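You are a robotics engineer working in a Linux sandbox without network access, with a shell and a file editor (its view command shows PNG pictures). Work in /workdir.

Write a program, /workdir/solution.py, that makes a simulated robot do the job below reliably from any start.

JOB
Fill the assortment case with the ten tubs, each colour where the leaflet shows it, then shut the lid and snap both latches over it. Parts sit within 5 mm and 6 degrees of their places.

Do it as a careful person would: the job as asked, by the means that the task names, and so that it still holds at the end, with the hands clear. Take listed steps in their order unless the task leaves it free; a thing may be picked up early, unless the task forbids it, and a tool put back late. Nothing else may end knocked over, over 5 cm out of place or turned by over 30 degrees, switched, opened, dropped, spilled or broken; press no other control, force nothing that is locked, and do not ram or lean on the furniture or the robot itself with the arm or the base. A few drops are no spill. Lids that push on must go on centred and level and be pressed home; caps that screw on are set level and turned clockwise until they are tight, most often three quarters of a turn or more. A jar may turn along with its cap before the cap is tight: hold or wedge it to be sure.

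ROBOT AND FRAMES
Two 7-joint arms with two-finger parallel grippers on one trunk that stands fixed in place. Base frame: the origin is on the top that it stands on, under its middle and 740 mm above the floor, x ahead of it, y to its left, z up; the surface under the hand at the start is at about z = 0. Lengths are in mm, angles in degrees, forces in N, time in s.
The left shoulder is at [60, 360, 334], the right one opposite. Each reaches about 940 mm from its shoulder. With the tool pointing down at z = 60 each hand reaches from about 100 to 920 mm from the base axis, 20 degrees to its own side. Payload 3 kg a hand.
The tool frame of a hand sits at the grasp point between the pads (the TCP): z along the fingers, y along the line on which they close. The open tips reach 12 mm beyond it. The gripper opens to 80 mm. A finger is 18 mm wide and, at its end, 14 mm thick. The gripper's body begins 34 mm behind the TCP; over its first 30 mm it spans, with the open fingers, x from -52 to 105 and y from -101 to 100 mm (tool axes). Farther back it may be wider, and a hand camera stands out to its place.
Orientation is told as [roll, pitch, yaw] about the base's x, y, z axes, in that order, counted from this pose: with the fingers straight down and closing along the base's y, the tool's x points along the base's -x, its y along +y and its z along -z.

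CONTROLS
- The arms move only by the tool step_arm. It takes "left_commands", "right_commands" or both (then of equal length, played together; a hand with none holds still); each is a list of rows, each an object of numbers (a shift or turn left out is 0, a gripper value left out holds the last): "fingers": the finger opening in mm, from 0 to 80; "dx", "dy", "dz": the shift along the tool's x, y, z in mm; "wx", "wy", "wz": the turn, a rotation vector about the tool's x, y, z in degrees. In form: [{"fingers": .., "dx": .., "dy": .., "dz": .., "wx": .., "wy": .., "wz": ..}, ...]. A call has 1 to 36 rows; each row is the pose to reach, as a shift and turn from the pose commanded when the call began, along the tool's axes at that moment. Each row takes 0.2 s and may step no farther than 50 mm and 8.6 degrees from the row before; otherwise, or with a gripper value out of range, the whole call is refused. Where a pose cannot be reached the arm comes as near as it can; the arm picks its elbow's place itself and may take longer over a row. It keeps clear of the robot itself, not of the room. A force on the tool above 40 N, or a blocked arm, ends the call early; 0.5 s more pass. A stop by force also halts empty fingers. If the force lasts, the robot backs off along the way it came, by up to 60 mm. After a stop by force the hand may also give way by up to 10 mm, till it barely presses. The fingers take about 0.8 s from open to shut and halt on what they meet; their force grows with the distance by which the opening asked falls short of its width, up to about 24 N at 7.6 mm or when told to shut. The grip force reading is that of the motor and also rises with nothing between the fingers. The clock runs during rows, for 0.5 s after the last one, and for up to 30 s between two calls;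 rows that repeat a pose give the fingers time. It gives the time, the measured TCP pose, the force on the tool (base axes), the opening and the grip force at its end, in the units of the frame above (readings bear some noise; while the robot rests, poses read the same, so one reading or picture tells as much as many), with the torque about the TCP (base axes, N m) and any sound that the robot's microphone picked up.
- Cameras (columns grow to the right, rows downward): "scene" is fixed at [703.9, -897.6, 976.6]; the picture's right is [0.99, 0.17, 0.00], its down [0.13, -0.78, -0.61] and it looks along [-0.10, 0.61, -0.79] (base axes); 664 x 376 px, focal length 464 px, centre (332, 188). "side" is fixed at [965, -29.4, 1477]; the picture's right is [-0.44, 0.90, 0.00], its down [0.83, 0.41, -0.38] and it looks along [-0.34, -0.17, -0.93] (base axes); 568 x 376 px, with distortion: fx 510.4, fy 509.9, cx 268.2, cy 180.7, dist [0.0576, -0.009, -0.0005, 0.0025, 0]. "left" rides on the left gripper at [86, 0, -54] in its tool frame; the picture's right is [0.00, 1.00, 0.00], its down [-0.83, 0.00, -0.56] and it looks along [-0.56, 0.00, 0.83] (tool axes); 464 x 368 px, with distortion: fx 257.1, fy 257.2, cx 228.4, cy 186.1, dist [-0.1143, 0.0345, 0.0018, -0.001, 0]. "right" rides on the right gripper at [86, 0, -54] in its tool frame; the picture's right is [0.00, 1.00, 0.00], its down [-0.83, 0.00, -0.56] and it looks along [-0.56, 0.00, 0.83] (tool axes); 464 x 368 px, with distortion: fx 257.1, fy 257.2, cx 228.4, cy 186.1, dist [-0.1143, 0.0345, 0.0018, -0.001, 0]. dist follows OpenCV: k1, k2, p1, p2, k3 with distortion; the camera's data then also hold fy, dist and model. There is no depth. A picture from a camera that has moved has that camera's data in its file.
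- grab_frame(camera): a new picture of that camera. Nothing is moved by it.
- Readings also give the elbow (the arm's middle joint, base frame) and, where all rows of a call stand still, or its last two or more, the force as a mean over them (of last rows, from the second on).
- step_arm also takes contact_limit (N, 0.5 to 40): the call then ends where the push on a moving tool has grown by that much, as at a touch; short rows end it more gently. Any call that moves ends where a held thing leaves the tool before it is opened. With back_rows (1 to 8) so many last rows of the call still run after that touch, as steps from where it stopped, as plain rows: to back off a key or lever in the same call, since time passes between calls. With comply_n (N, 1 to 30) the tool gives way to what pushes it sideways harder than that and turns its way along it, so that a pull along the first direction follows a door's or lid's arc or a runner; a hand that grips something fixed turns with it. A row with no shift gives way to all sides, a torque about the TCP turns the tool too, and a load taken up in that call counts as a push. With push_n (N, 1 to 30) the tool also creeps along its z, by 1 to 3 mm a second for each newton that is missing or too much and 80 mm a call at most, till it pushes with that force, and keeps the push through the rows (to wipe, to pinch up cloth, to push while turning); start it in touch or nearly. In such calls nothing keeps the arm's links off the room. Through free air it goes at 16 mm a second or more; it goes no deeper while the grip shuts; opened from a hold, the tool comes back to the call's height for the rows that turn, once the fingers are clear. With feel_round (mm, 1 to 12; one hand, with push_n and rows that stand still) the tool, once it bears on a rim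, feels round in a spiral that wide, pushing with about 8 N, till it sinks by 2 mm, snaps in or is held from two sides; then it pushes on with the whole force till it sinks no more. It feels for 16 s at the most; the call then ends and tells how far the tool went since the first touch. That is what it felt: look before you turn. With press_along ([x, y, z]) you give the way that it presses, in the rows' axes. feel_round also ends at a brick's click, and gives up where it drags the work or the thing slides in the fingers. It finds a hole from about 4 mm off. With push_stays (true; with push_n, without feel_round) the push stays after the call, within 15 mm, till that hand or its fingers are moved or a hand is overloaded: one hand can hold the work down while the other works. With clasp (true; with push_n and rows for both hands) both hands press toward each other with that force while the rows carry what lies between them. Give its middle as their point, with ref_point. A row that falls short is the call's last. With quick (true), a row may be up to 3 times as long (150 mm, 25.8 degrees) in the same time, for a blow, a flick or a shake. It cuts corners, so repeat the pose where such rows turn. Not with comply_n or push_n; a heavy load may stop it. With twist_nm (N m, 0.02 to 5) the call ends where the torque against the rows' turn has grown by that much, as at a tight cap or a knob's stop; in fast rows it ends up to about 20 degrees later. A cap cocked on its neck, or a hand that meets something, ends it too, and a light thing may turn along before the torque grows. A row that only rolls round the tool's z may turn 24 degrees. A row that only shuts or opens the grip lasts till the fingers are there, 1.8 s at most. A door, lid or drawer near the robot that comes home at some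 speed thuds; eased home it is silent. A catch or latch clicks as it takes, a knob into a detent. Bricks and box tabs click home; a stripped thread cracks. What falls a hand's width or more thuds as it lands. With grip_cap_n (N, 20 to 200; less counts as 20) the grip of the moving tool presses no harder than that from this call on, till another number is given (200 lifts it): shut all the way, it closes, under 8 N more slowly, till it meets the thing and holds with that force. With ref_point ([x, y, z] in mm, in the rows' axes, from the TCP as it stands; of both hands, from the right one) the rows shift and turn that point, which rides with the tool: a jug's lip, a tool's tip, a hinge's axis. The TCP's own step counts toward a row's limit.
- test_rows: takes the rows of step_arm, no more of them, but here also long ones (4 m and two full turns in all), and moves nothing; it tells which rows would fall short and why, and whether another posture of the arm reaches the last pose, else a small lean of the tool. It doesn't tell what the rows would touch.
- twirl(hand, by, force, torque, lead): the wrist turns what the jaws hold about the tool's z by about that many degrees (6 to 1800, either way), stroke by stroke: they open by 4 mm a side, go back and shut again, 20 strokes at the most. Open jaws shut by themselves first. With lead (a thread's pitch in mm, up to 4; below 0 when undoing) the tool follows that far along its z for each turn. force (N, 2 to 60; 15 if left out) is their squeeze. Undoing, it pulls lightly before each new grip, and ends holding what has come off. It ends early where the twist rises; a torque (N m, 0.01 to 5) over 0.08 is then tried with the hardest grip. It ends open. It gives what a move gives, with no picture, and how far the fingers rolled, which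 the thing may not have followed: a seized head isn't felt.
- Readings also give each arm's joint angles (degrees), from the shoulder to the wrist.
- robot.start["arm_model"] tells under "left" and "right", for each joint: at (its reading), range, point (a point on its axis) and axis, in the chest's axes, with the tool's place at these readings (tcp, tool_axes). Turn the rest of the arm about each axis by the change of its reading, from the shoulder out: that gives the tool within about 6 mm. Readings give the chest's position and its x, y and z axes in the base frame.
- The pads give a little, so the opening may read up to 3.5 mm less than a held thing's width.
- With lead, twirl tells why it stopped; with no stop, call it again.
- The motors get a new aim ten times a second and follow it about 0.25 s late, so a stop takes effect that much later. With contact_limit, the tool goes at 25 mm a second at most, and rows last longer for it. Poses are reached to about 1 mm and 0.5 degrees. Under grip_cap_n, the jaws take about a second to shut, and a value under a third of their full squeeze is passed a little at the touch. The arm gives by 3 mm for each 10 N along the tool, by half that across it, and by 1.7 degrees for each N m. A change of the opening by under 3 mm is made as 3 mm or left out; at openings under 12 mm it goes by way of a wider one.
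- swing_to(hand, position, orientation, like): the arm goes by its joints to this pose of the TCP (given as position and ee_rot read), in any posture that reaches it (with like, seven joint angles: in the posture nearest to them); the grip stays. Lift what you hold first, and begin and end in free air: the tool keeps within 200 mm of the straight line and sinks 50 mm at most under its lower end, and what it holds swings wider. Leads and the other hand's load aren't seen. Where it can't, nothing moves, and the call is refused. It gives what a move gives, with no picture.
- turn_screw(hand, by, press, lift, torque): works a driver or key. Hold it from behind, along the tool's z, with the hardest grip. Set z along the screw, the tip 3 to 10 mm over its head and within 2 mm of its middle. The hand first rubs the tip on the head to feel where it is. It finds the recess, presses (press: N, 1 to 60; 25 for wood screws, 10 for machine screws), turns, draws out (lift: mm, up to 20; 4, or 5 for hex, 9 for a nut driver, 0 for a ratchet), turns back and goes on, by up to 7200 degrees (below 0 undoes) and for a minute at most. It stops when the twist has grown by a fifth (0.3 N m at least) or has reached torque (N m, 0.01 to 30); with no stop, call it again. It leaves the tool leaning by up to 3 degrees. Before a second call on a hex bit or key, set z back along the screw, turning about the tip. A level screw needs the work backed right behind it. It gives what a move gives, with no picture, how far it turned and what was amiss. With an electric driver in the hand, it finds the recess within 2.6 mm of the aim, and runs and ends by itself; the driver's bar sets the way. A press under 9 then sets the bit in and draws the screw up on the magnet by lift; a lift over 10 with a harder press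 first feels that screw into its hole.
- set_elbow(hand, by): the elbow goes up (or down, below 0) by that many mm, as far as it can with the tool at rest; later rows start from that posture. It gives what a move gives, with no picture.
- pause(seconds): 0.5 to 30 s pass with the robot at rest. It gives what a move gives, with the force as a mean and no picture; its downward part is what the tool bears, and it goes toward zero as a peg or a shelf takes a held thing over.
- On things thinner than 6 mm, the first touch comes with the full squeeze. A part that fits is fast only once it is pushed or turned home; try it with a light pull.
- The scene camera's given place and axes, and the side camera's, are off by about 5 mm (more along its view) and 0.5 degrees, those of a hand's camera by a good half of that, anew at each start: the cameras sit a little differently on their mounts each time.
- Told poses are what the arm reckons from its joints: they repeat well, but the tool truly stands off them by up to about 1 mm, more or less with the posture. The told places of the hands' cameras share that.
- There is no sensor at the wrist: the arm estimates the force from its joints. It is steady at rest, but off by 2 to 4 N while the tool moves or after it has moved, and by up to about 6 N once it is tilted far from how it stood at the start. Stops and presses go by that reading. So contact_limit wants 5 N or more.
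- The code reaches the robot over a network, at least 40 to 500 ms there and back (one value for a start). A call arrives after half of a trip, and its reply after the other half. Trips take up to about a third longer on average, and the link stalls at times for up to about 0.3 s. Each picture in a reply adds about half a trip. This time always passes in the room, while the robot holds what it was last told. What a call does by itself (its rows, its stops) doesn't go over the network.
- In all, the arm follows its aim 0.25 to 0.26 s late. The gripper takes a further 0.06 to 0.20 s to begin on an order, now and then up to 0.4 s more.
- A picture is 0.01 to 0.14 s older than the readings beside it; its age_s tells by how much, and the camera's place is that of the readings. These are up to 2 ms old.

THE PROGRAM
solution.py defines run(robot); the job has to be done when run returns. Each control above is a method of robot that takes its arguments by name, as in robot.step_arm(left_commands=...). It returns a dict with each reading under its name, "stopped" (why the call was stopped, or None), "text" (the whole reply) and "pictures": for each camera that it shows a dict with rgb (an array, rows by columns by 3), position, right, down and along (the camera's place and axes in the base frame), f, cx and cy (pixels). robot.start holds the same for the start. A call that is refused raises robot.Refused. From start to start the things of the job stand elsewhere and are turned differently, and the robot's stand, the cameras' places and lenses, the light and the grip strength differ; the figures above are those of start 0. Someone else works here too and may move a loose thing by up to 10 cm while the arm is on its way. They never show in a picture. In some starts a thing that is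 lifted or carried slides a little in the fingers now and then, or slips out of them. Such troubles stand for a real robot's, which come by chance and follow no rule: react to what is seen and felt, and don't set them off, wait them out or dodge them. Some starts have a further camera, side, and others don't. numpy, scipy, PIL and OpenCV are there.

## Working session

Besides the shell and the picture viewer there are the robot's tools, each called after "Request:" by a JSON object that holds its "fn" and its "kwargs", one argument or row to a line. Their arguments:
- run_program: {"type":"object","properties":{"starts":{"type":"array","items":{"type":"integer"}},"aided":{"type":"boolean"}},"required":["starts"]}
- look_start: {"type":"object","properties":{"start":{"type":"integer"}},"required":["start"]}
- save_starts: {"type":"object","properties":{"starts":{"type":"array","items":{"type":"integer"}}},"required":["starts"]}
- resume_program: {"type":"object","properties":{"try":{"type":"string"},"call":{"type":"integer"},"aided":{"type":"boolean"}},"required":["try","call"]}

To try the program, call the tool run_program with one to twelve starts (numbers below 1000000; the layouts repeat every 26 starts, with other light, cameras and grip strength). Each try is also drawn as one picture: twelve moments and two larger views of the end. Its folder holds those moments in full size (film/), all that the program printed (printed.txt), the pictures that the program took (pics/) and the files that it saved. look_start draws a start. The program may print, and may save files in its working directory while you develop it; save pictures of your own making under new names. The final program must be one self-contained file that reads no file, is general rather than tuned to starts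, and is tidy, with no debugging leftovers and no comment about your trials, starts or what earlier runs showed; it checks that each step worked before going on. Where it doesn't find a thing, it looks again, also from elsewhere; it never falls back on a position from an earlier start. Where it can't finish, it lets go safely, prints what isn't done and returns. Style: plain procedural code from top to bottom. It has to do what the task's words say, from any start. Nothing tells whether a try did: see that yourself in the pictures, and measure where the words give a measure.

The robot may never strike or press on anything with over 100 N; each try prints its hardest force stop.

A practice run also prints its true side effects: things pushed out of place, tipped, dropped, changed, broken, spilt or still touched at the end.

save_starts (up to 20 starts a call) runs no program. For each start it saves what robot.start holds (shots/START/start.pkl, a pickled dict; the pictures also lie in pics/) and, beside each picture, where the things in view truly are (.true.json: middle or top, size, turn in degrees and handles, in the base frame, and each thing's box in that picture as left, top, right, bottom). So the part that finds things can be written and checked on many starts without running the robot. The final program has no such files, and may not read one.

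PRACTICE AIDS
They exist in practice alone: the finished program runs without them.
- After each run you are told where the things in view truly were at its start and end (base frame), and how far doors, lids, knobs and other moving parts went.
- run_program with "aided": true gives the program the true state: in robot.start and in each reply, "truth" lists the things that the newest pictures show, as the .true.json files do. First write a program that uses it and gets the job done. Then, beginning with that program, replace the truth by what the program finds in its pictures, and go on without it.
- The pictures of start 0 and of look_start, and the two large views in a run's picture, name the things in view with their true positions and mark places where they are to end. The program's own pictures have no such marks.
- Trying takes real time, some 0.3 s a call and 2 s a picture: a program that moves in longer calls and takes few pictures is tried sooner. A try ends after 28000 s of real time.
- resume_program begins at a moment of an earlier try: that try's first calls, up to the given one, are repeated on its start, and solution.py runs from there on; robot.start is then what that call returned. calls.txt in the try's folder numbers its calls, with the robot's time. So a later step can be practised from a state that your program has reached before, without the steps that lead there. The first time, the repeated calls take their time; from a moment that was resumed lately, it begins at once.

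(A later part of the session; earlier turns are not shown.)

```bash
cd /workdir && cat src/a_head.py src/b_shapes.py src/d_vision.py
```

```text
"""Fills the assortment case as its leaflet shows, shuts the lid and snaps both latches.

Poses are 4x4 matrices in the base frame (mm, degrees). A solid is an array of its eight corners.
"""
import itertools

import cv2
import numpy as np
from scipy.ndimage import gaussian_filter, gaussian_filter1d, maximum_filter, minimum_filter
from scipy.spatial.transform import Rotation

HANDS = ("right", "left")
SIDE = dict(right=1, left=-1)  # the arms mirror each other
UP = np.array([0.0, 0.0, 1.0])
S = {}  # what the program knows at present


# ---------------------------------------------------------------- geometry

CORNERS = np.array([[-1, -1], [1, -1], [1, 1], [-1, 1]])
FACES = np.array([(0, 3, 2, 1), (4, 5, 6, 7), (0, 1, 5, 4), (1, 2, 6, 5), (2, 3, 7, 6), (3, 0, 4, 7)])
FACE_LEFT_OF = {(face[i - 1], face[i]): n for n, face in enumerate(FACES) for i in range(4)}
EDGES = np.array([(a, b, n, FACE_LEFT_OF[b, a]) for (a, b), n in FACE_LEFT_OF.items() if a < b])
NO_FACE = 6


def frame(place=(0, 0, 0), turn=(0, 0, 0)):
    """A pose from a place and a rotation vector."""
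    pose = np.eye(4)
    pose[:3, :3] = cv2.Rodrigues(np.radians(np.array(turn, float)))[0]
    pose[:3, 3] = place
    return pose


def apply(pose, points):
    return np.asarray(points, float) @ pose[:3, :3].T + pose[:3, 3]


def inverse(pose):
    return np.linalg.inv(pose)


def turn_of(pose):
    return np.degrees(Rotation.from_matrix(pose[:3, :3]).as_rotvec())


def heading(pose):
    return np.degrees(np.arctan2(pose[1, 0], pose[0, 0]))


def shifted(pose, by):
    return frame(by) @ pose


def raised(pose, height):
    return shifted(pose, UP * max(height - pose[2, 3], 0))


def apart(first, second):
    """The distance and the angle between two poses."""
    return np.linalg.norm(first[:3, 3] - second[:3, 3]), np.linalg.norm(turn_of(inverse(first) @ second))


def tool_pose(place, yaw, pitch=0):
    """The tool pointing down, turned by yaw, then leant about the line on which its fingers close."""
    return frame(place, (0, 0, yaw)) @ frame(turn=(0, 180 + pitch, 0))


def lean_and_yaw(pose):
    """Splits a tool pose into its lean from straight down (a rotation vector) and its yaw."""
    axis = np.cross(-UP, pose[:3, 2])
    size = np.linalg.norm(axis)
    lean = axis / max(size, 1e-9) * np.degrees(np.arctan2(size, -pose[2, 2]))
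    return lean, heading(frame(turn=-lean) @ pose) + 180


def wrap(angle):
    return (angle + 180) % 360 - 180


def ramp(value, zero, one):
    return np.clip((value - zero) / (one - zero), 0, 1)


def rectangle(xs, ys, z):
    return np.array([(xs[0], ys[0], z), (xs[1], ys[0], z), (xs[1], ys[1], z), (xs[0], ys[1], z)], float)


def block(xs, ys, zs):
    return np.vstack([rectangle(xs, ys, z) for z in zs])


def face_normals(solids):
    corners = solids[..., FACES, :]
    normals = np.cross(corners[..., 2, :] - corners[..., 0, :], corners[..., 3, :] - corners[..., 1, :])
    return normals / np.linalg.norm(normals, axis=-1, keepdims=True)


def gap(solids, others, far=30):
    """The least distance between two groups of solids, by separating axes, up to far; negative where they overlap."""
    solids, others = np.reshape(solids, (-1, 8, 3)), np.reshape(others, (-1, 8, 3))
    rough = np.maximum(solids.min(1)[:, None] - others.max(1), others.min(1) - solids.max(1)[:, None]).max(-1)
    mine, theirs = np.nonzero(rough < far)
    if not len(mine):
        return far
    first, second = solids[mine], others[theirs]
    sides = [solid[:, [1, 3, 4]] - solid[:, :1] for solid in (first, second)]
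    across = np.cross(sides[0][:, :, None], sides[1][:, None]).reshape(-1, 9, 3) + 1e-6
    across /= np.linalg.norm(across, axis=-1, keepdims=True)
    axes = np.concatenate([face_normals(first), face_normals(second), across], 1).transpose(0, 2, 1)
    first, second = first @ axes, second @ axes
    return min(far, np.maximum(first.min(1) - second.max(1), second.min(1) - first.max(1)).max(1).min())


# ---------------------------------------------------------------- the shapes of things

def outline(corners, edges):
    """What the pictures are matched with: corners, edges (two corners and the faces on either side) and faces."""
    normals = face_normals(corners[:8])
    return dict(corners=corners, edges=np.array(edges), normals=normals, levels=(corners[FACES[:, 0]] * normals).sum(1))


def tub_shape(half):
    """A tub's frame lies in its middle, with y along its 55 mm side. It has a lip and a window on top."""
    body = np.vstack([rectangle((2.6 - half, half - 2.6), (-24.3, 24.3), -22), rectangle((-half, half), (-27.5, 27.5), 22)])
    window = rectangle((8 - half, half - 8), (-17.5, 17.5), 22)
    under_lip = rectangle((1 - half, half - 1), (-26.5, 26.5), 20)
    window_edges = [(8 + (i + 1) % 4, 8 + i, 1, NO_FACE) for i in range(4)]
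    top_edges = [(4 + i, 4 + (i + 1) % 4, 1, NO_FACE) for i in range(4)]
    body_edges = [(a, b + 8 * (b == a + 4), left, right) for a, b, left, right in EDGES]
    corners = np.vstack([body, window, under_lip])
    return dict(outline(corners, body_edges + window_edges), solid=body, top=outline(corners, top_edges + window_edges))


COLOURS = ("orange", "white", "red", "yellow", "blue", "green")
BIG = ("orange", "white")
TUB = {colour: tub_shape(40.5 if colour in BIG else 20) for colour in COLOURS}
RESTS = [frame(turn=turn) for turn in ((0, 0, 0), (0, 87, 0), (86, 0, 0), (180, 0, 0))]

# The case's frame lies on the table under its middle, with y toward the hinge.
FLOOR, RIM, LID_TOP = 6.0, 50.5, 55.5
HINGE, LID_OPEN, LID_REACH = np.array([0, 61.5, 53]), 108, 133
LATCH_X, LATCH_Y, LATCH_Z, LATCH_OPEN, LATCH_REACH = (-75, 75), -62.5, 27, 65, 31
CASE = outline(block((-126, 126), (-59.3, 59.3), (0, RIM)), EDGES)
CASE_FRONT = outline(CASE["corners"], EDGES[(CASE["corners"][EDGES[:, :2], 1] < 0).any(1)])
SHUT_CASE = outline(np.vstack([CASE["corners"][:4], rectangle((-126.3, 126.3), (-60.6, 59.3), LID_TOP)]), EDGES)
WALLS = [block(xs, ys, (0, RIM)) for xs, ys in (((-126, 126), (-59.3, -56.3)), ((-126, 126), (56.3, 59.3)),
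                                                ((-126, -123), (-59.3, 59.3)), ((123, 126), (-59.3, 59.3)))]

# The leaflet's frame lies in the middle of its lower edge; the sheet leans back from there.
SHEET = frame((0, 0, 5), (62, 0, 0))
LEAFLET = outline(apply(SHEET, block((-210, 210), (0, 297), (-2, 0))), EDGES[(EDGES[:, :2] % 4 < 2).any(1)])
PLAN_MIDDLE, PLAN_CELL, POCKET = np.array([100.5, 47]), np.array([20.2, 28]), np.array([41, 56])

TABLE_TOP = block((-500, 1500), (-1500, 1500), (-50, 12))
HAND = [block((-20, 20), (-101, 101), (-70, -34)), block((-24, 24), (-101, 101), (-120, -70)),
        block((-53, -29), (-17, 17), (-82, -41)), block((68, 105), (-21, 21), (-82, -46)),
        block((20, 70), (-6, 6), (-96, -64)), block((-43, 43), (-43, 43), (-290, -98)),
        block((-25, 25), (-97, 97), (-158, -110))]
TIPS = rectangle((-9, 9), (-14, 14), 12)  # of the shut fingers
FOREARM = [block((-55, 55), (-55, 55), (-384, 48)), block((-48, 48), (55, 125), (-200, 42))]
CAMERA_AT, CAMERA_ALONG = np.array([86, 0, -54]), np.array([-0.563, 0, 0.8265])


def lid_solids(angle):
    hinge = frame(HINGE, (-angle, 0, 0))
    return apply(hinge, [block((-127, 127), (-122, 0), (-3, 3)), block((-31, 31), (-LID_REACH - 1, -120), (-3, 3))])


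def latch_solid(x, angle):
    return apply(frame((x, LATCH_Y, LATCH_Z), (angle, 0, 0)), block((-18, 18), (-1.5, 10.5), (0, LATCH_REACH + 0.5)))


def finger_solids(opening):
    y = opening / 2
    finger = [block((-9, 9), (y, y + 14), (-5, 12)),
              np.vstack([rectangle((-14, 14), (y, y + 30), -34), rectangle((-9, 9), (y, y + 14), -5)])]
    return [*finger, *(np.array(finger) * [-1, -1, 1])]


def tub_solid(tub):
    return apply(tub["pose"], TUB[tub["colour"]]["solid"])


def held_solid(pose):
    """The held tub with the tool at this pose."""
    return apply(pose @ inverse(S["held"]["grip"]), TUB[S["held"]["colour"]]["solid"])


def case_solids():
    parts = [*WALLS, *lid_solids(S["lid"]), *(latch_solid(x, angle) for x, angle in S["latches"].items())]
    return list(apply(S["case"], parts))


def seat_pose(slot):
    return S["case"] @ frame((*slot["place"], FLOOR + 22))


def things(leave_out=None):
    """All that is known to stand on the table."""
    solids = [tub_solid(tub) for tub in S["tubs"] if tub is not leave_out]
    if S["case"] is not None:
        solids += case_solids()
        solids += [apply(seat_pose(slot), TUB[slot["colour"]]["solid"]) for slot in S["slots"] if slot["filled"]]
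    if S["leaflet"] is not None:
        solids.append(apply(S["leaflet"], LEAFLET["corners"]))
    return solids


# ---------------------------------------------------------------- pictures

LINEAR = ((np.arange(256) / 255) ** 2.2).astype(np.float32)
WOOD = np.array([1.6, 1.0, 0.5], np.float32)


def told_pose(raw):
    pose = frame(raw["position"])
    pose[:3, :3] = np.transpose([raw["right"], raw["down"], raw["along"]])
    return pose


def prepare(raw, hand, width):
    """A picture in linear light, balanced on the table's wood, with the fingers masked out."""
    light = LINEAR[raw["rgb"]]
    red, green, blue = light[::3, ::3].reshape(-1, 3).T
    woody = (red > 1.15 * green) & (red < 2.1 * green) & (blue < 0.8 * green) & (blue > 0.3 * green)
    if woody.mean() > 0.08 or hand not in S["wood"]:
        wood = light[::3, ::3].reshape(-1, 3)[woody]
        S["wood"][hand] = np.median(wood[wood[:, 1] > 0.8 * np.median(wood[:, 1])], 0) if len(wood) else WOOD / 3
    told = told_pose(raw)
    pic = dict(hand=hand, told=told, tool=told @ inverse(S["mount"][hand]), light=light * (WOOD / S["wood"][hand]), maps={},
               focal=np.array([raw["f"], raw.get("fy", raw["f"])]), centre=np.array([raw["cx"], raw["cy"]]),
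               dist=raw.get("dist", np.zeros(5)), clear=np.pad(np.ones(np.subtract(light.shape[:2], 6), np.float32), 3))
    pic["clear"] = blanked(pic["clear"], pic, apply(pic["tool"], finger_solids(width)), grow=7)
    return pic


def snap(hand):
    return prepare(S["robot"].grab_frame(camera=hand)["pictures"][hand], hand, opening(hand))


def camera(pic):
    return pic["told"] @ S["eye"][pic["hand"]]


def project(pic, points):
    local = apply(inverse(camera(pic)), points)
    x, y = np.moveaxis(local[..., :2] / np.maximum(local[..., 2:], 1), -1, 0)
    k1, k2, p1, p2, k3 = pic["dist"]
    r2 = np.minimum(x * x + y * y, 2)
    gain = 1 + r2 * (k1 + r2 * (k2 + r2 * k3))
    bent = [x * gain + 2 * p1 * x * y + p2 * (r2 + 2 * x * x), y * gain + 2 * p2 * x * y + p1 * (r2 + 2 * y * y)]
    return np.clip(np.stack(bent, -1) * pic["focal"] + pic["centre"], -3000, 3000)


def sample(image, pixels):
    flat = np.resize(pixels.astype(np.float32).reshape(-1, 2), (pixels.size // 2048 + 1, 1024, 2))
    values = cv2.remap(image, flat, None, cv2.INTER_LINEAR)
    return values.reshape(-1, *image.shape[2:])[:pixels.size // 2].reshape(pixels.shape[:-1] + image.shape[2:])


def blanked(image, pic, solids, grow=2):
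    """A copy of an image with the outlines of solids blanked."""
    image = image.copy()
    for solid in solids:
        first, second = solid[EDGES[:, 0]], solid[EDGES[:, 1]]
        points = (first + np.linspace(0, 1, 7)[:, None, None] * (second - first)).reshape(-1, 3)
        points = points[apply(inverse(camera(pic)), points)[:, 2] > 15]
        if len(points):
            hull = cv2.convexHull(np.round(project(pic, points)).astype(np.int32))
            cv2.fillConvexPoly(image, hull, 0)
            cv2.polylines(image, [hull], True, 0, 2 * grow + 1)
    return image


def masked(pic, solids):
    """The picture without the parts that these solids hide."""
    return dict(pic, clear=blanked(pic["clear"], pic, solids, grow=3))


def likeness(pic, colour):
    """For each pixel, from 0 to 1, how much it looks like a colour of tub, like wood, or like anything but wood."""
    if colour not in pic["maps"]:
        red, green, blue = cv2.split(cv2.GaussianBlur(pic["light"], (0, 0), 0.6) + 0.004)
        most, least = np.maximum(np.maximum(red, green), blue), np.minimum(np.minimum(red, green), blue)
        strength = 1 - least / most
        hue = (green - blue) / np.maximum(red - blue, 1e-3)
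        warm = ramp(red / most, 0.85, 1)
        if colour == "red":
            like = warm * ramp(strength, 0.4, 0.6) * ramp(hue, 0.16, 0.09) * ramp(hue, -0.3, -0.15)
        elif colour == "orange":
            like = warm * ramp(strength - 0.6 * np.clip(hue - 0.2, 0, 1), 0.74, 0.84) * ramp(hue, 0.08, 0.13) * ramp(hue, 0.35, 0.27)
        elif colour == "yellow":
            like = warm * ramp(strength + 0.6 * np.clip(hue - 0.48, 0, 0.2), 0.79, 0.89) * ramp(hue, 0.27, 0.35)
        elif colour == "green":
            like = ramp(green / np.maximum(red, blue), 1.2, 1.7)
        elif colour == "blue":
            like = ramp(blue / np.maximum(red, green), 1.3, 1.8)
        elif colour == "white":
            brightest = cv2.dilate(cv2.medianBlur(least, 5), np.ones((19, 19)))
            like = ramp(strength, 0.6, 0.4) * ramp(least, 0.25, 0.55) * ramp(least / brightest, 0.4, 0.75)
        elif colour == "wood":
            like = warm * ramp(strength, 0.42, 0.58) * ramp(strength, 0.92, 0.85) * ramp(hue, 0.15, 0.25) * ramp(hue, 0.75, 0.62)
        else:
            like = 1 - likeness(pic, "wood")
        pic["maps"][colour] = like.astype(np.float32)
    return pic["maps"][colour]


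def facing(shape, poses, pic, colour):
    """Which faces show their colour to the camera. White shows only on faces that look up into the light."""
    eyes = np.einsum("nji,nj->ni", poses[:, :3, :3], camera(pic)[:3, 3] - poses[:, :3, 3])
    shown = eyes @ shape["normals"].T > shape["levels"]
    if colour == "white":
        shown &= poses[:, 2, :3] @ shape["normals"].T > 0.6
    return np.c_[shown, np.zeros(len(poses))]


def contrast(shape, poses, pic, colour, image, width):
    """For many poses: how far the colour lies just inside the outline and not outside, and how much outline shows."""
    first, second, left, right = shape["edges"].T
    shown = facing(shape, poses, pic, colour)
    corners = project(pic, shape["corners"] @ poses[:, :3, :3].transpose(0, 2, 1) + poses[:, None, :3, 3])
    along = corners[:, second] - corners[:, first]
    length = np.linalg.norm(along, axis=-1) + 1e-6
    side = shown[:, left] - shown[:, right]
    inward = (along[..., ::-1] * [1, -1] * (width * side / length)[..., None])[:, :, None]
    pixels = corners[:, first, None] + along[:, :, None] * np.linspace(0.12, 0.88, 5)[:, None]
    weight = sample(pic["clear"], pixels) * (length * abs(side))[..., None] / 5
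    step = sample(image, pixels + inward) - sample(image, pixels - 1.4 * inward)
    return (step * weight).sum((1, 2)), weight.sum((1, 2)), (length * abs(side)).sum(1)


def sharpness(shape, poses, pic):
    """For many poses: how far the picture has edges, of whatever colours, where the solid's edges would show."""
    first, second, left, right = shape["edges"].T
    shown, corners = facing(shape, poses, pic, None), shape["corners"]
    points = corners[first, None] + (corners[second] - corners[first])[:, None] * np.linspace(0.1, 0.9, 6)[:, None]
    pixels = project(pic, points.reshape(-1, 3) @ poses[:, :3, :3].transpose(0, 2, 1) + poses[:, None, :3, 3])
    pixels = pixels.reshape(len(poses), *points.shape[:2], 2)
    along = pixels[:, :, -1] - pixels[:, :, 0]
    length = np.linalg.norm(along, axis=-1) + 1e-6
    across = (along[..., ::-1] * [2, -2] / length[..., None])[:, :, None]
    clear, tone = sample(pic["clear"], pixels), np.log(cv2.GaussianBlur(pic["light"], (0, 0), 0.8) + 0.03)
    steps = (sample(tone, pixels + across) - sample(tone, pixels - across)) * clear[..., None]
    step = np.linalg.norm(steps.sum(2), axis=-1) / (clear.sum(2) + 1e-6)
    return (clear.mean(2) * length * np.maximum(shown[:, left], shown[:, right]) * (step / (step + 0.3) - 0.4)).sum(1)


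def pixels_per_mm(pic, place):
    return pic["focal"][0] / max(apply(inverse(camera(pic)), place)[2], 50)


def fitness(shape, poses, pic, colour, image, width):
    """For many poses: the length of outline that the picture bears out, less a share of all that should show."""
    scale = pixels_per_mm(pic, poses[0, :3, 3])
    total, seen, _ = contrast(shape, poses, pic, colour, image, max(width * scale, 1.7))
    return (total - 0.25 * seen) / scale


def quality(shape, pose, pics, colour, share=0.5):
    """The outline's contrast, up to 1, in the best two pictures that show that share of it; nan if none does."""
    found = []
    for pic in pics:
        width = max(2 * pixels_per_mm(pic, pose[:3, 3]), 1.7)
        total, seen, whole = contrast(shape, pose[None], pic, colour, likeness(pic, colour), width)
        if seen[0] > share * whole[0]:
            found.append(total[0] / seen[0])
    return np.mean(sorted(found)[-2:]) if found else np.nan


def climb(shape, poses, pics, colour, images, blurs, shake, keep):
    """Shakes many poses about, keeps what fits the pictures better, and drops the worst from round to round."""
    rng = np.random.default_rng(len(poses))
    for blur, count in zip(blurs, keep):
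        soft = [cv2.GaussianBlur(image, (0, 0), 0.5 * blur * pixels_per_mm(pic, poses[0, :3, 3]))
                for pic, image in zip(pics, images)]
        tries = int(np.clip(300 / len(poses), 1, 60))
        for _ in range(1 if tries == 1 else 3):
            noise = rng.normal(size=(len(poses), tries, 6)) * shake * blur * rng.uniform(0.1, 1, (len(poses), tries, 1))
            noise[:, 0] = 0
            noise, trial = noise.reshape(-1, 6), np.repeat(poses, tries, 0)
            trial[:, :3, :3] = Rotation.from_rotvec(noise[:, 3:], degrees=True).as_matrix() @ trial[:, :3, :3]
            trial[:, :3, 3] += noise[:, :3]
            score = sum(fitness(shape, trial, pic, colour, image, blur) for pic, image in zip(pics, soft))
            best = score.reshape(-1, tries).argmax(1) + np.arange(len(poses)) * tries
            poses, score = trial[best], score[best]
        poses = poses[np.argsort(-score)[:count]]
    return poses


def edge_marks(shape, pose, pic, colour, reach):
    """Points on a solid's outline, how a shift of each moves it outward in the picture, and how far off the edge is.

    Without a colour, all edges that face the camera count, and any sharp change in the picture.
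    A black thing's edges are those at which it gets lighter outward.
    """
    shown = facing(shape, pose[None], pic, colour)[0]
    corners = apply(pose, shape["corners"])
    points, ways = [np.zeros((0, 3))], [np.zeros((0, 3))]
    for first, second, left, right in shape["edges"]:
        if shown[left] != shown[right] or shown[left] and not colour:
            along = corners[second] - corners[first]
            length = np.linalg.norm(along)
            points.append(corners[first] + np.linspace(3, length - 3, int(length / 2.5))[:, None] * along / length)
            ways.append(np.tile(along if shown[left] else -along, (len(points[-1]), 1)))
    points, ways = np.vstack(points), np.vstack(ways)
    pixels = project(pic, points)
    slope = np.stack([project(pic, points + 0.1 * axis) - pixels for axis in np.eye(3)], -1) / 0.1
    outward = np.einsum("nij,nj->ni", slope, ways)[:, ::-1] * [-1, 1]
    outward /= np.linalg.norm(outward, axis=1, keepdims=True) + 1e-9
    steps = np.arange(-reach - 3, reach + 3.1, 0.5)
    lines = pixels[:, None] + outward[:, None] * steps[:, None]
    rise = gaussian_filter1d(sample(pic["light"], lines), 1.6, axis=1, order=1)
    change = np.linalg.norm(rise.clip(0) if colour == "black" else rise, axis=-1)
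    if colour:
        like = sample(likeness(pic, colour), lines)
        drop = ramp(np.roll(like, 5, 1) - np.roll(like, -5, 1), 0, 1)
    else:
        drop = ramp(change / np.linalg.norm(sample(pic["light"], pixels) + 0.03, axis=-1)[:, None], 0, 0.04)
    peak = (change >= np.roll(change, 1, 1)) & (change > np.roll(change, -1, 1)) & (abs(steps) <= reach)
    merit = peak * np.sqrt(change) * drop * (1 - 0.5 * (steps / reach) ** 2) * sample(pic["clear"], lines)
    rows, at = np.arange(len(points)), np.clip(merit.argmax(1), 1, len(steps) - 2)
    before, top, after = (change[rows, at + k] for k in (-1, 0, 1))
    offset = steps[at] + 0.25 * (before - after) / np.minimum(before - 2 * top + after, -1e-9)
    weight = np.where(merit[rows, at] > 0, ramp(drop[rows, at], 0.15, 0.6), 0)
    good = weight > 0
    return points[good], np.einsum("ni,nij->nj", outward, slope)[good], offset[good], weight[good]


def motion_rows(points, pull, pose):
    """How edge points move in the picture with a shift (mm) and a turn (degrees) of a pose about its own axes."""
    return np.c_[pull @ pose[:3, :3], np.radians(np.cross(points - pose[:3, 3], pull) @ pose[:3, :3])]


def refine(things, reaches, calibrate=None):
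    """Lays the outlines of things on the pictures' edges. Gives each one's pose and its doubt in its own axes.

    A thing is (outline, colour, pose, how far it may move, pictures).
    With calibrate, the mounting of that hand's camera is solved for as well.
    """
    poses = [thing[2] for thing in things]
    spread = np.concatenate([thing[3] for thing in things] + [[2.5] * 3 + [0.25] * 3 if calibrate else [1e-4] * 6])
    stiffness, moved = np.diag(1 / spread ** 2), np.zeros(len(spread))
    for reach in reaches:
        rows, offsets, weights = [], [], []
        for n, (shape, colour, _, _, pics) in enumerate(things):
            for pic in pics:
                points, pull, offset, weight = edge_marks(shape, poses[n], pic, colour, reach)
                rows.append(np.zeros((len(points), len(spread))))
                rows[-1][:, 6 * n:6 * n + 6] = motion_rows(points, pull, poses[n])
                rows[-1][:, -6:] = -motion_rows(points, pull, camera(pic))
                offsets.append(offset)
                weights.append(weight)
        rows, offsets, weights = np.vstack(rows), np.concatenate(offsets), np.concatenate(weights)
        step = np.zeros(len(spread))
        for softness in np.geomspace(reach, reach / 4, 5):
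            trust = weights / (1 + ((offsets - rows @ step) / softness) ** 2)
            normal = rows.T @ (rows * trust[:, None]) + stiffness
            step = np.linalg.solve(normal, rows.T @ (trust * offsets) - stiffness @ moved)
        moved += step
        poses = [pose @ frame(part[:3], part[3:]) for pose, part in zip(poses, step.reshape(-1, 6))]
        if calibrate:
            S["eye"][calibrate] = S["eye"][calibrate] @ frame(step[-6:-3], step[-3:])
    return list(zip(poses, np.sqrt(np.diag(np.linalg.inv(normal))).reshape(-1, 6)))
```

```bash
cd /workdir && cat src/e_find.py src/g_look.py
```

```text
# ---------------------------------------------------------------- finding things in pictures

TABLE, TABLE_MIDDLE = ((200, 800), (-850, 450)), ((250, 750), (-720, 400))
FLAT = (20, 20, 0.01, 0.01, 0.01, 10)
LOOSE = (5, 5, 5, 8, 8, 8)
SLIDE = np.array([1, 1, 0, 0, 0, 0.6])
TUMBLE = np.array([1, 1, 0.7, 1.3, 1.3, 2])
SLIPS = 1.5 * np.array(list(itertools.product(range(-8, 9), range(-6, 9), range(-16, 17, 2))))  # along x and z, about y


def grid_over(area, step, height):
    x, y = np.meshgrid(np.arange(*area[0], step), np.arange(*area[1], step))
    return np.stack([x, y, np.full(x.shape, height)], -1).astype(float)


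def area_round(pose, radius):
    return [(value - radius, value + radius) for value in pose[:2, 3]]


def mean_over_views(pics, images, points, doubt=0.0):
    """The mean of the images at these points, over the pictures that show them."""
    total, count = 0, doubt + 1e-6
    for pic, image in zip(pics, images):
        pixels = project(pic, points)
        seen = sample(pic["clear"], pixels)
        total, count = total + seen * sample(image, pixels), count + seen
    return total / count


def showing(pics, place, most=4):
    """The nearest pictures that show a place."""
    around = place + np.c_[CORNERS * 15, np.zeros(4)]
    pics = [pic for pic in pics if sample(pic["clear"], project(pic, around)).mean() > 0.7]
    return sorted(pics, key=lambda pic: np.linalg.norm(camera(pic)[:3, 3] - place))[:most]


def flat_seeds(places, yaws):
    seeds = np.tile([frame(turn=(0, 0, yaw)) for yaw in yaws], (len(places), 1, 1))
    seeds[:, :3, 3] = np.repeat(places, len(yaws), 0)
    return seeds


def find_case(pics, area):
    """The open case's pose, or None. The yellow latches tell its front from its back."""
    images = [likeness(pic, "solid") for pic in pics]
    places = grid_over(area, 14, 0).reshape(-1, 3)
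    places = places[mean_over_views(pics, [cv2.blur(image, (41, 41)) for image in images], places + 25 * UP, 0.2) > 0.6]
    if not len(places):
        return None
    best, found = 0.45, None
    for rough in climb(CASE, flat_seeds(places, range(0, 180, 12)), pics, "solid", images, (12, 10, 6), SLIDE, (40, 15, 6)):
        for turned in (rough, rough @ frame(turn=(0, 0, 180))):
            pose = climb(CASE_FRONT, turned[None], pics, "solid", images, (8, 4, 2), SLIDE, (1, 1, 1))[0]
            latches = apply(pose, [(x + dx, -78, 42) for x in LATCH_X for dx in (-10, 0, 10)])
            yellow = mean_over_views(pics, [likeness(pic, "yellow") for pic in pics], latches).mean()
            merit = quality(CASE_FRONT, pose, pics, "solid") * (0.5 + yellow)
            if merit > best:
                best, found = merit, pose
    return found


def case_thing(pose, pics):
    """The case as refine takes it, in pictures without what hides its edges."""
    parts = [latch_solid(x, angle) for x, angle in S["latches"].items()] + list(lid_solids(S["lid"])[not S["lid"]:])
    hidden_by = [*apply(pose, parts), *(tub_solid(tub) for tub in S["tubs"])]
    shape, colour = (CASE_FRONT, "black") if S["lid"] else (SHUT_CASE, "solid")
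    return shape, colour, pose, FLAT, [masked(pic, hidden_by) for pic in pics]


def match_tub(colour, pics, images, place):
    """Tries a tub upright, on each side and upside down near a place. Gives the best fit's quality and pose."""
    shape, fits = TUB[colour], []
    for n, rest in enumerate(RESTS):
        seeds = flat_seeds([place], range(0, 360, 15 if n in (1, 2) else 30)) @ rest
        pose = climb(shape, seeds, pics, colour, images, (6, 4, 3, 2), TUMBLE, (8, 4, 3, 1))[0]
        pose = refine([(shape, colour, pose, LOOSE, pics)], (3, 2, 2))[0][0]
        score = sum(fitness(shape, pose[None], pic, colour, image, 2)[0] for pic, image in zip(pics, images))
        lowest = np.sort(apply(pose, shape["solid"])[:, 2])
        if -8 < lowest[0] < 65:
            unsteady = ramp(lowest[2] - lowest[0], 5, 15) + (pose[2, 2] < -0.5)
            fits.append((score * (1 - 0.05 * unsteady), quality(shape, pose, pics, colour), pose))
            if n == 0 and fits[0][1] > 0.8 and pose[2, 2] > 0.8:
                break
    return max(fits, key=lambda fit: fit[0])[1:] if fits else (0, None)


def colour_images(colour, pics, leave_out=None):
    """Where the pictures show a colour that nothing known accounts for."""
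    known = [tub_solid(tub) for tub in S["tubs"] if tub["colour"] == colour and tub is not leave_out]
    known += [apply(seat_pose(slot), TUB[colour]["solid"]) for slot in S["slots"] if slot["filled"] and slot["colour"] == colour]
    if colour == "yellow":
        known += case_solids()[-2:]
    if S["leaflet"] is not None:
        known.append(apply(S["leaflet"], LEAFLET["corners"]))
    return [blanked(likeness(pic, colour), pic, known, grow=1) for pic in pics]


def find_tub(colour, pics, area):
    """The pose of the best-fitting tub of that colour in an area that isn't known yet, or None."""
    places = grid_over(area, 4, 48 if colour == "white" else 32).reshape(-1, 3)
    blobs = []
    for pic, image in zip(pics, colour_images(colour, pics)):
        rims = cv2.findContours((image > 0.5).astype(np.uint8), cv2.RETR_EXTERNAL, cv2.CHAIN_APPROX_SIMPLE)[0]
        cv2.drawContours(image, rims, -1, 1, -1)
        scale = pic["focal"][0] / camera(pic)[2, 3]
        blobs.append(cv2.GaussianBlur(image, (0, 0), 16 * scale) - cv2.GaussianBlur(image, (0, 0), 45 * scale))
    votes = mean_over_views(pics, blobs, places, 0.3)
    best, found = 0.5, None
    for _ in range(6):
        if votes.max() < 0.12 or best > 0.75:
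            break
        place = places[votes.argmax()] * [1, 1, 0] + 28 * UP
        votes[np.linalg.norm((places - place)[:, :2], axis=1) < 35] = 0
        views = showing(pics, place)
        if views:
            merit, pose = match_tub(colour, views, colour_images(colour, views), place)
            if merit > best:
                best, found = merit, pose
    return found


def missing_colours():
    """A colour for each empty pocket for which no tub is known."""
    wanted = [slot["colour"] for slot in S["slots"] if not slot["filled"]]
    for tub in S["tubs"] + [S["held"]] * bool(S["held"]):
        if tub["colour"] in wanted:
            wanted.remove(tub["colour"])
    return wanted


def find_missing(pics, area, close=False):
    for colour in missing_colours():
        pose = find_tub(colour, pics, area)
        if pose is not None:
            S["tubs"].append(dict(colour=colour, pose=pose, sure=close or pose[2, 2] > 0.95))


def unhidden(pic, place, solids):
    """The picture without those of these solids that stand between the camera and a place."""
    far = 0.85 * apply(inverse(camera(pic)), place)
    sight = apply(camera(pic), np.vstack([rectangle((-1, 1), (-1, 1), 0), rectangle((-20, 20), (-20, 20), 0) + far]))
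    return masked(pic, [solid for solid in solids if gap(sight, solid) < 0])


def refit(shape, colour, pose, spread, pics, reaches):
    """One thing's pose laid on the pictures, and how well they bear it out."""
    pose = refine([(shape, colour, pose, spread, pics)], reaches)[0][0]
    return pose, quality(shape, pose, pics, colour)


def find_held(pic, colour, grip):
    """The pose of the held tub, which may have slid or turned between the pads, and how clearly the picture shows it."""
    shape, across, expected = TUB[colour], abs(grip[:3, 1]), pic["tool"] @ inverse(grip)

    def merit(poses):
        total, seen, _ = contrast(shape, poses, pic, colour, likeness(pic, colour), 4)
        return sharpness(shape, poses, pic) + 0.3 * (total - 0.3 * seen)

    poses = pic["tool"] @ np.array([frame((x, 0, z), (0, turn, 0)) for x, z, turn in SLIPS]) @ inverse(grip)
    likely = poses[np.argsort(np.linalg.norm(SLIPS * [1, 1, 0.5], axis=1) - merit(poses))[:3]]
    spread = np.r_[1.5 - 0.7 * across, 0.7 + 1.3 * across]
    fits = np.array([refine([(shape, None, pose, spread, [pic])], (4, 2, 2))[0][0] for pose in (expected, *likely)])
    merits = merit(fits) + [20, 0, 0, 0]
    return fits[merits.argmax()], merits.max()


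def find_leaflet(pics):
    """The leaflet's pose and its plan: each tub's colour and place in the case. None if it can't be read."""
    images = [likeness(pic, "solid") for pic in pics]
    seeds = flat_seeds(grid_over(((150, 550), (-450, 450)), 30, 0).reshape(-1, 3), range(30, 151, 6))
    for rough in climb(LEAFLET, seeds, pics, "solid", images, (18, 14, 8, 4), SLIDE * [1, 1, 1, 1, 1, 0.4], (60, 20, 8, 4)):
        pose = refine([(LEAFLET, "solid", rough, FLAT, pics)], (6, 3, 2))[0][0]
        for pic in pics:
            slots = read_plan(pic, pose)
            if slots:
                return pose, slots
    return None


def read_plan(pic, leaflet):
    """Reads the twelve cells of the leaflet's view from above. None unless they make two cells of each colour."""
    hues = dict(red=0, orange=22, yellow=47, green=135, blue=218)
    patch = np.c_[np.array(list(itertools.product((-4, 0, 4), (-6, 0, 6)))), np.zeros(9)]
    cells = np.array([(column - 2.5, row) for row in (0.5, -0.5) for column in range(6)])
    places = np.c_[PLAN_MIDDLE + np.vstack([cells, [(-4, 0), (4, 0)]]) * PLAN_CELL, np.zeros(14)]
    pixels = project(pic, apply(leaflet @ SHEET, places[:, None] + patch))
    if sample(pic["clear"], pixels).min() < 1:
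        return None
    seen = np.median(sample(pic["light"], pixels), 1)
    seen = cv2.cvtColor((seen[None, :12] / (seen[12:].mean(0) + 1e-6)).clip(0) ** (1 / 2.2), cv2.COLOR_RGB2HSV)[0]
    names = np.array(["white" if strength < 0.25 else min(hues, key=lambda name: abs(wrap(hue - hues[name])))
                      for hue, strength, _ in seen])
    slots = []
    for colour in COLOURS:
        places = cells[names == colour] * POCKET
        if len(places) != 2 or colour in BIG and np.linalg.norm(places[0] - places[1]) > POCKET[0] + 1:
            return None
        places = [places.mean(0)] if colour in BIG else places
        slots += [dict(colour=colour, place=place, filled=False, checks=0) for place in places]
    return slots


def find_spots(pics):
    """Places on the table or a board to set a tub down at, each with a measure of how uneven it looks."""
    pics = [masked(pic, [*case_solids(), *(tub_solid(tub) for tub in S["tubs"])]) for pic in pics]
    places = grid_over(TABLE_MIDDLE, 10, 5)
    seen = np.any([sample(pic["clear"], project(pic, places)) > 0.99 for pic in pics], 0)
    near = gaussian_filter(seen * 1.0, 2)
    wood, shade = (gaussian_filter(seen * mean_over_views(pics, images, places), 2) / (near + 1e-6)
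                   for images in ([likeness(pic, "wood") for pic in pics], [np.log(pic["light"][..., 0] + 0.05) for pic in pics]))
    sound = minimum_filter(wood * (near > 0.02), 9) > 0.8
    uneven = maximum_filter(shade, 5) - minimum_filter(shade, 5)
    return [(rough, place * [1, 1, 0]) for rough, place, good in
            zip(uneven[::3, ::3].ravel(), places[::3, ::3].reshape(-1, 3), sound[::3, ::3].ravel()) if good]


# ---------------------------------------------------------------- looking about

SWEEPS = ((530, 0), (620, 25), (430, -25))


def view_pose(place, distance, yaw, pitch):
    """The tool's pose in which the hand's camera looks at a place from that far."""
    pose = tool_pose(place, yaw, pitch)
    return shifted(pose, -pose[:3, :3] @ (CAMERA_AT + CAMERA_ALONG * distance))


def views_round(hand, place, distance, pitch=10):
    return [view_pose(place, distance, yaw if hand == "right" else -yaw, pitch) for yaw in (0, 90, 180, -60, 45)]


def look_from(hand, poses, most=9):
    """Pictures from the first so many of these poses that the hand can get to."""
    pics = []
    for pose in poses if take_turn(hand) else ():
        if len(pics) < most and reach_cost(hand, pose) < np.inf and gap(hand_solids(pose, 80), things()) > 20:
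            if travel(hand, pose, None if S["held"] else 80):
                pics.append(snap(hand))
            elif S["held"] and not holding(hand):
                break
    return pics


def without_load(pics):
    return [masked(pic, [held_solid(pic["tool"])]) for pic in pics] if S["held"] else pics


def sweep(x, yaw):
    """Pictures of the whole table."""
    return [pic for hand, ys in zip(HANDS, ((-620, -450, -280, -110), (210, 40, -130)))
            for pic in look_from(hand, [tool_pose((x, y, 350), yaw, 20) for y in ys])]


def read_leaflet():
    for hand, x, y, yaw in (("left", 480, 60, -170), ("left", 520, 170, -160), ("left", 470, -50, -185), ("right", 520, -60, 165)):
        pics = look_from(hand, [tool_pose((x, y, 350), yaw, -5)])
        found = pics and find_leaflet(pics)
        if found:
            S["leaflet"], S["slots"] = found
            return True
    return False


def calibrate(hand, pics):
    """Works out how a hand's camera sits on its mount from the case and the upright tubs, seen from several sides."""
    pics = [pic for pic in pics if pic["hand"] == hand]
    lidless = [masked(pic, apply(S["case"], lid_solids(S["lid"]))) for pic in pics]
    tubs = [(TUB[tub["colour"]], tub["colour"], tub["pose"], LOOSE, lidless) for tub in S["tubs"] if tub["pose"][2, 2] > 0.8]
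    shape, colour, pose, spread, clear = case_thing(S["case"], pics)
    pose = refine([(shape, colour, pose, np.add(spread, (0, 0, 0.8, 0, 0, 0)), clear), *tubs], (7, 4, 3, 2, 2), hand)[0][0]
    S["case"] = shifted(pose, -pose[2, 3] * UP)


def survey():
    """Finds the case, the leaflet's plan, the tubs and free places. True if the case and the plan were found."""
    pics = []
    for x, yaw in SWEEPS:
        if S["case"] is None:
            pics += sweep(x, yaw)
            S["case"] = find_case(pics, TABLE)
    if S["case"] is None or not read_leaflet():
        return False
    find_missing(pics, TABLE)
    for hand in reversed(HANDS):
        pics += look_from(hand, views_round(hand, apply(S["case"], 30 * UP), 350), 3)
        calibrate(hand, pics)
    S["tubs"] = []
    find_missing(pics, TABLE)
    S["spots"] = find_spots(pics)
    return True


def search_near(place):
    """Looks for missing tubs round a place."""
    place, hand = np.array([*place[:2], 25]), nearer_hand(place)
    pics = look_from(hand, views_round(hand, place, 310, 5), 3)
    if pics:
        find_missing(pics, area_round(frame(place), 170), close=True)


def search():
    """Looks for missing tubs behind, before and in the case, then all over the table."""
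    for place in ((-70, 110, 0), (70, 110, 0), (0, -60, 0)):
        if missing_colours():
            search_near(apply(S["case"], place))
    for x, yaw in SWEEPS:
        if missing_colours():
            find_missing(sweep(x, yaw), TABLE)


def locate_case(hand):
    """Looks down on the case and brings its pose up to date, also if it was moved. Gives the picture in a list, else []."""
    for _ in range(3):
        yaw = lean_and_yaw(tool(hand))[1]
        yaws = sorted(heading(S["case"]) + np.array([90, -90]), key=lambda other: abs(wrap(other - yaw)))
        above = [view_pose(apply(S["case"], (0, -20, 330)), 0, other, 20) for other in yaws]
        pics = look_from(hand, above + views_round(hand, apply(S["case"], 30 * UP), 350), 1)
        if not pics:
            break
        shape, colour, pose, spread, clear = case_thing(S["case"], without_load(pics))
        pose, doubt = refine([(shape, colour, pose, spread, clear)], (6, 3, 2, 2))[0]
        if quality(shape, pose, clear, colour, 0.3) > 0.42 and doubt[:2].max() < 0.8:
            S["case"], S["case_seen_by"] = pose, hand
            return pics
        pics = without_load(pics + look_from(hand, views_round(hand, apply(S["case"], 30 * UP), 420), 2))
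        pose = find_case(pics, area_round(S["case"], 160))
        if pose is not None:
            S["case"] = refine([case_thing(pose, pics)], (6, 3, 2))[0][0]
    return []


def case_has_moved(pic):
    """Whether a picture from close by shows that the case isn't where it was."""
    return sharpness(CASE_FRONT, S["case"][None], case_thing(S["case"], without_load([pic]))[4][0])[0] < 12


def seat_error(slot, pics):
    """How far a tub's top seems out of its place in a pocket, in mm or degrees (inf if it isn't seen), and its pose."""
    colour, seat = slot["colour"], seat_pose(slot)
    pose, merit = refit(TUB[colour]["top"], colour, seat, (3, 3, 2, 1.5, 1.5, 2), pics, (7, 4, 2, 2))
    distance, angle = apart(seat @ frame(22 * UP), pose @ frame(22 * UP))
    return max(distance, 0.8 * angle) if merit > 0.5 else np.inf, pose
```

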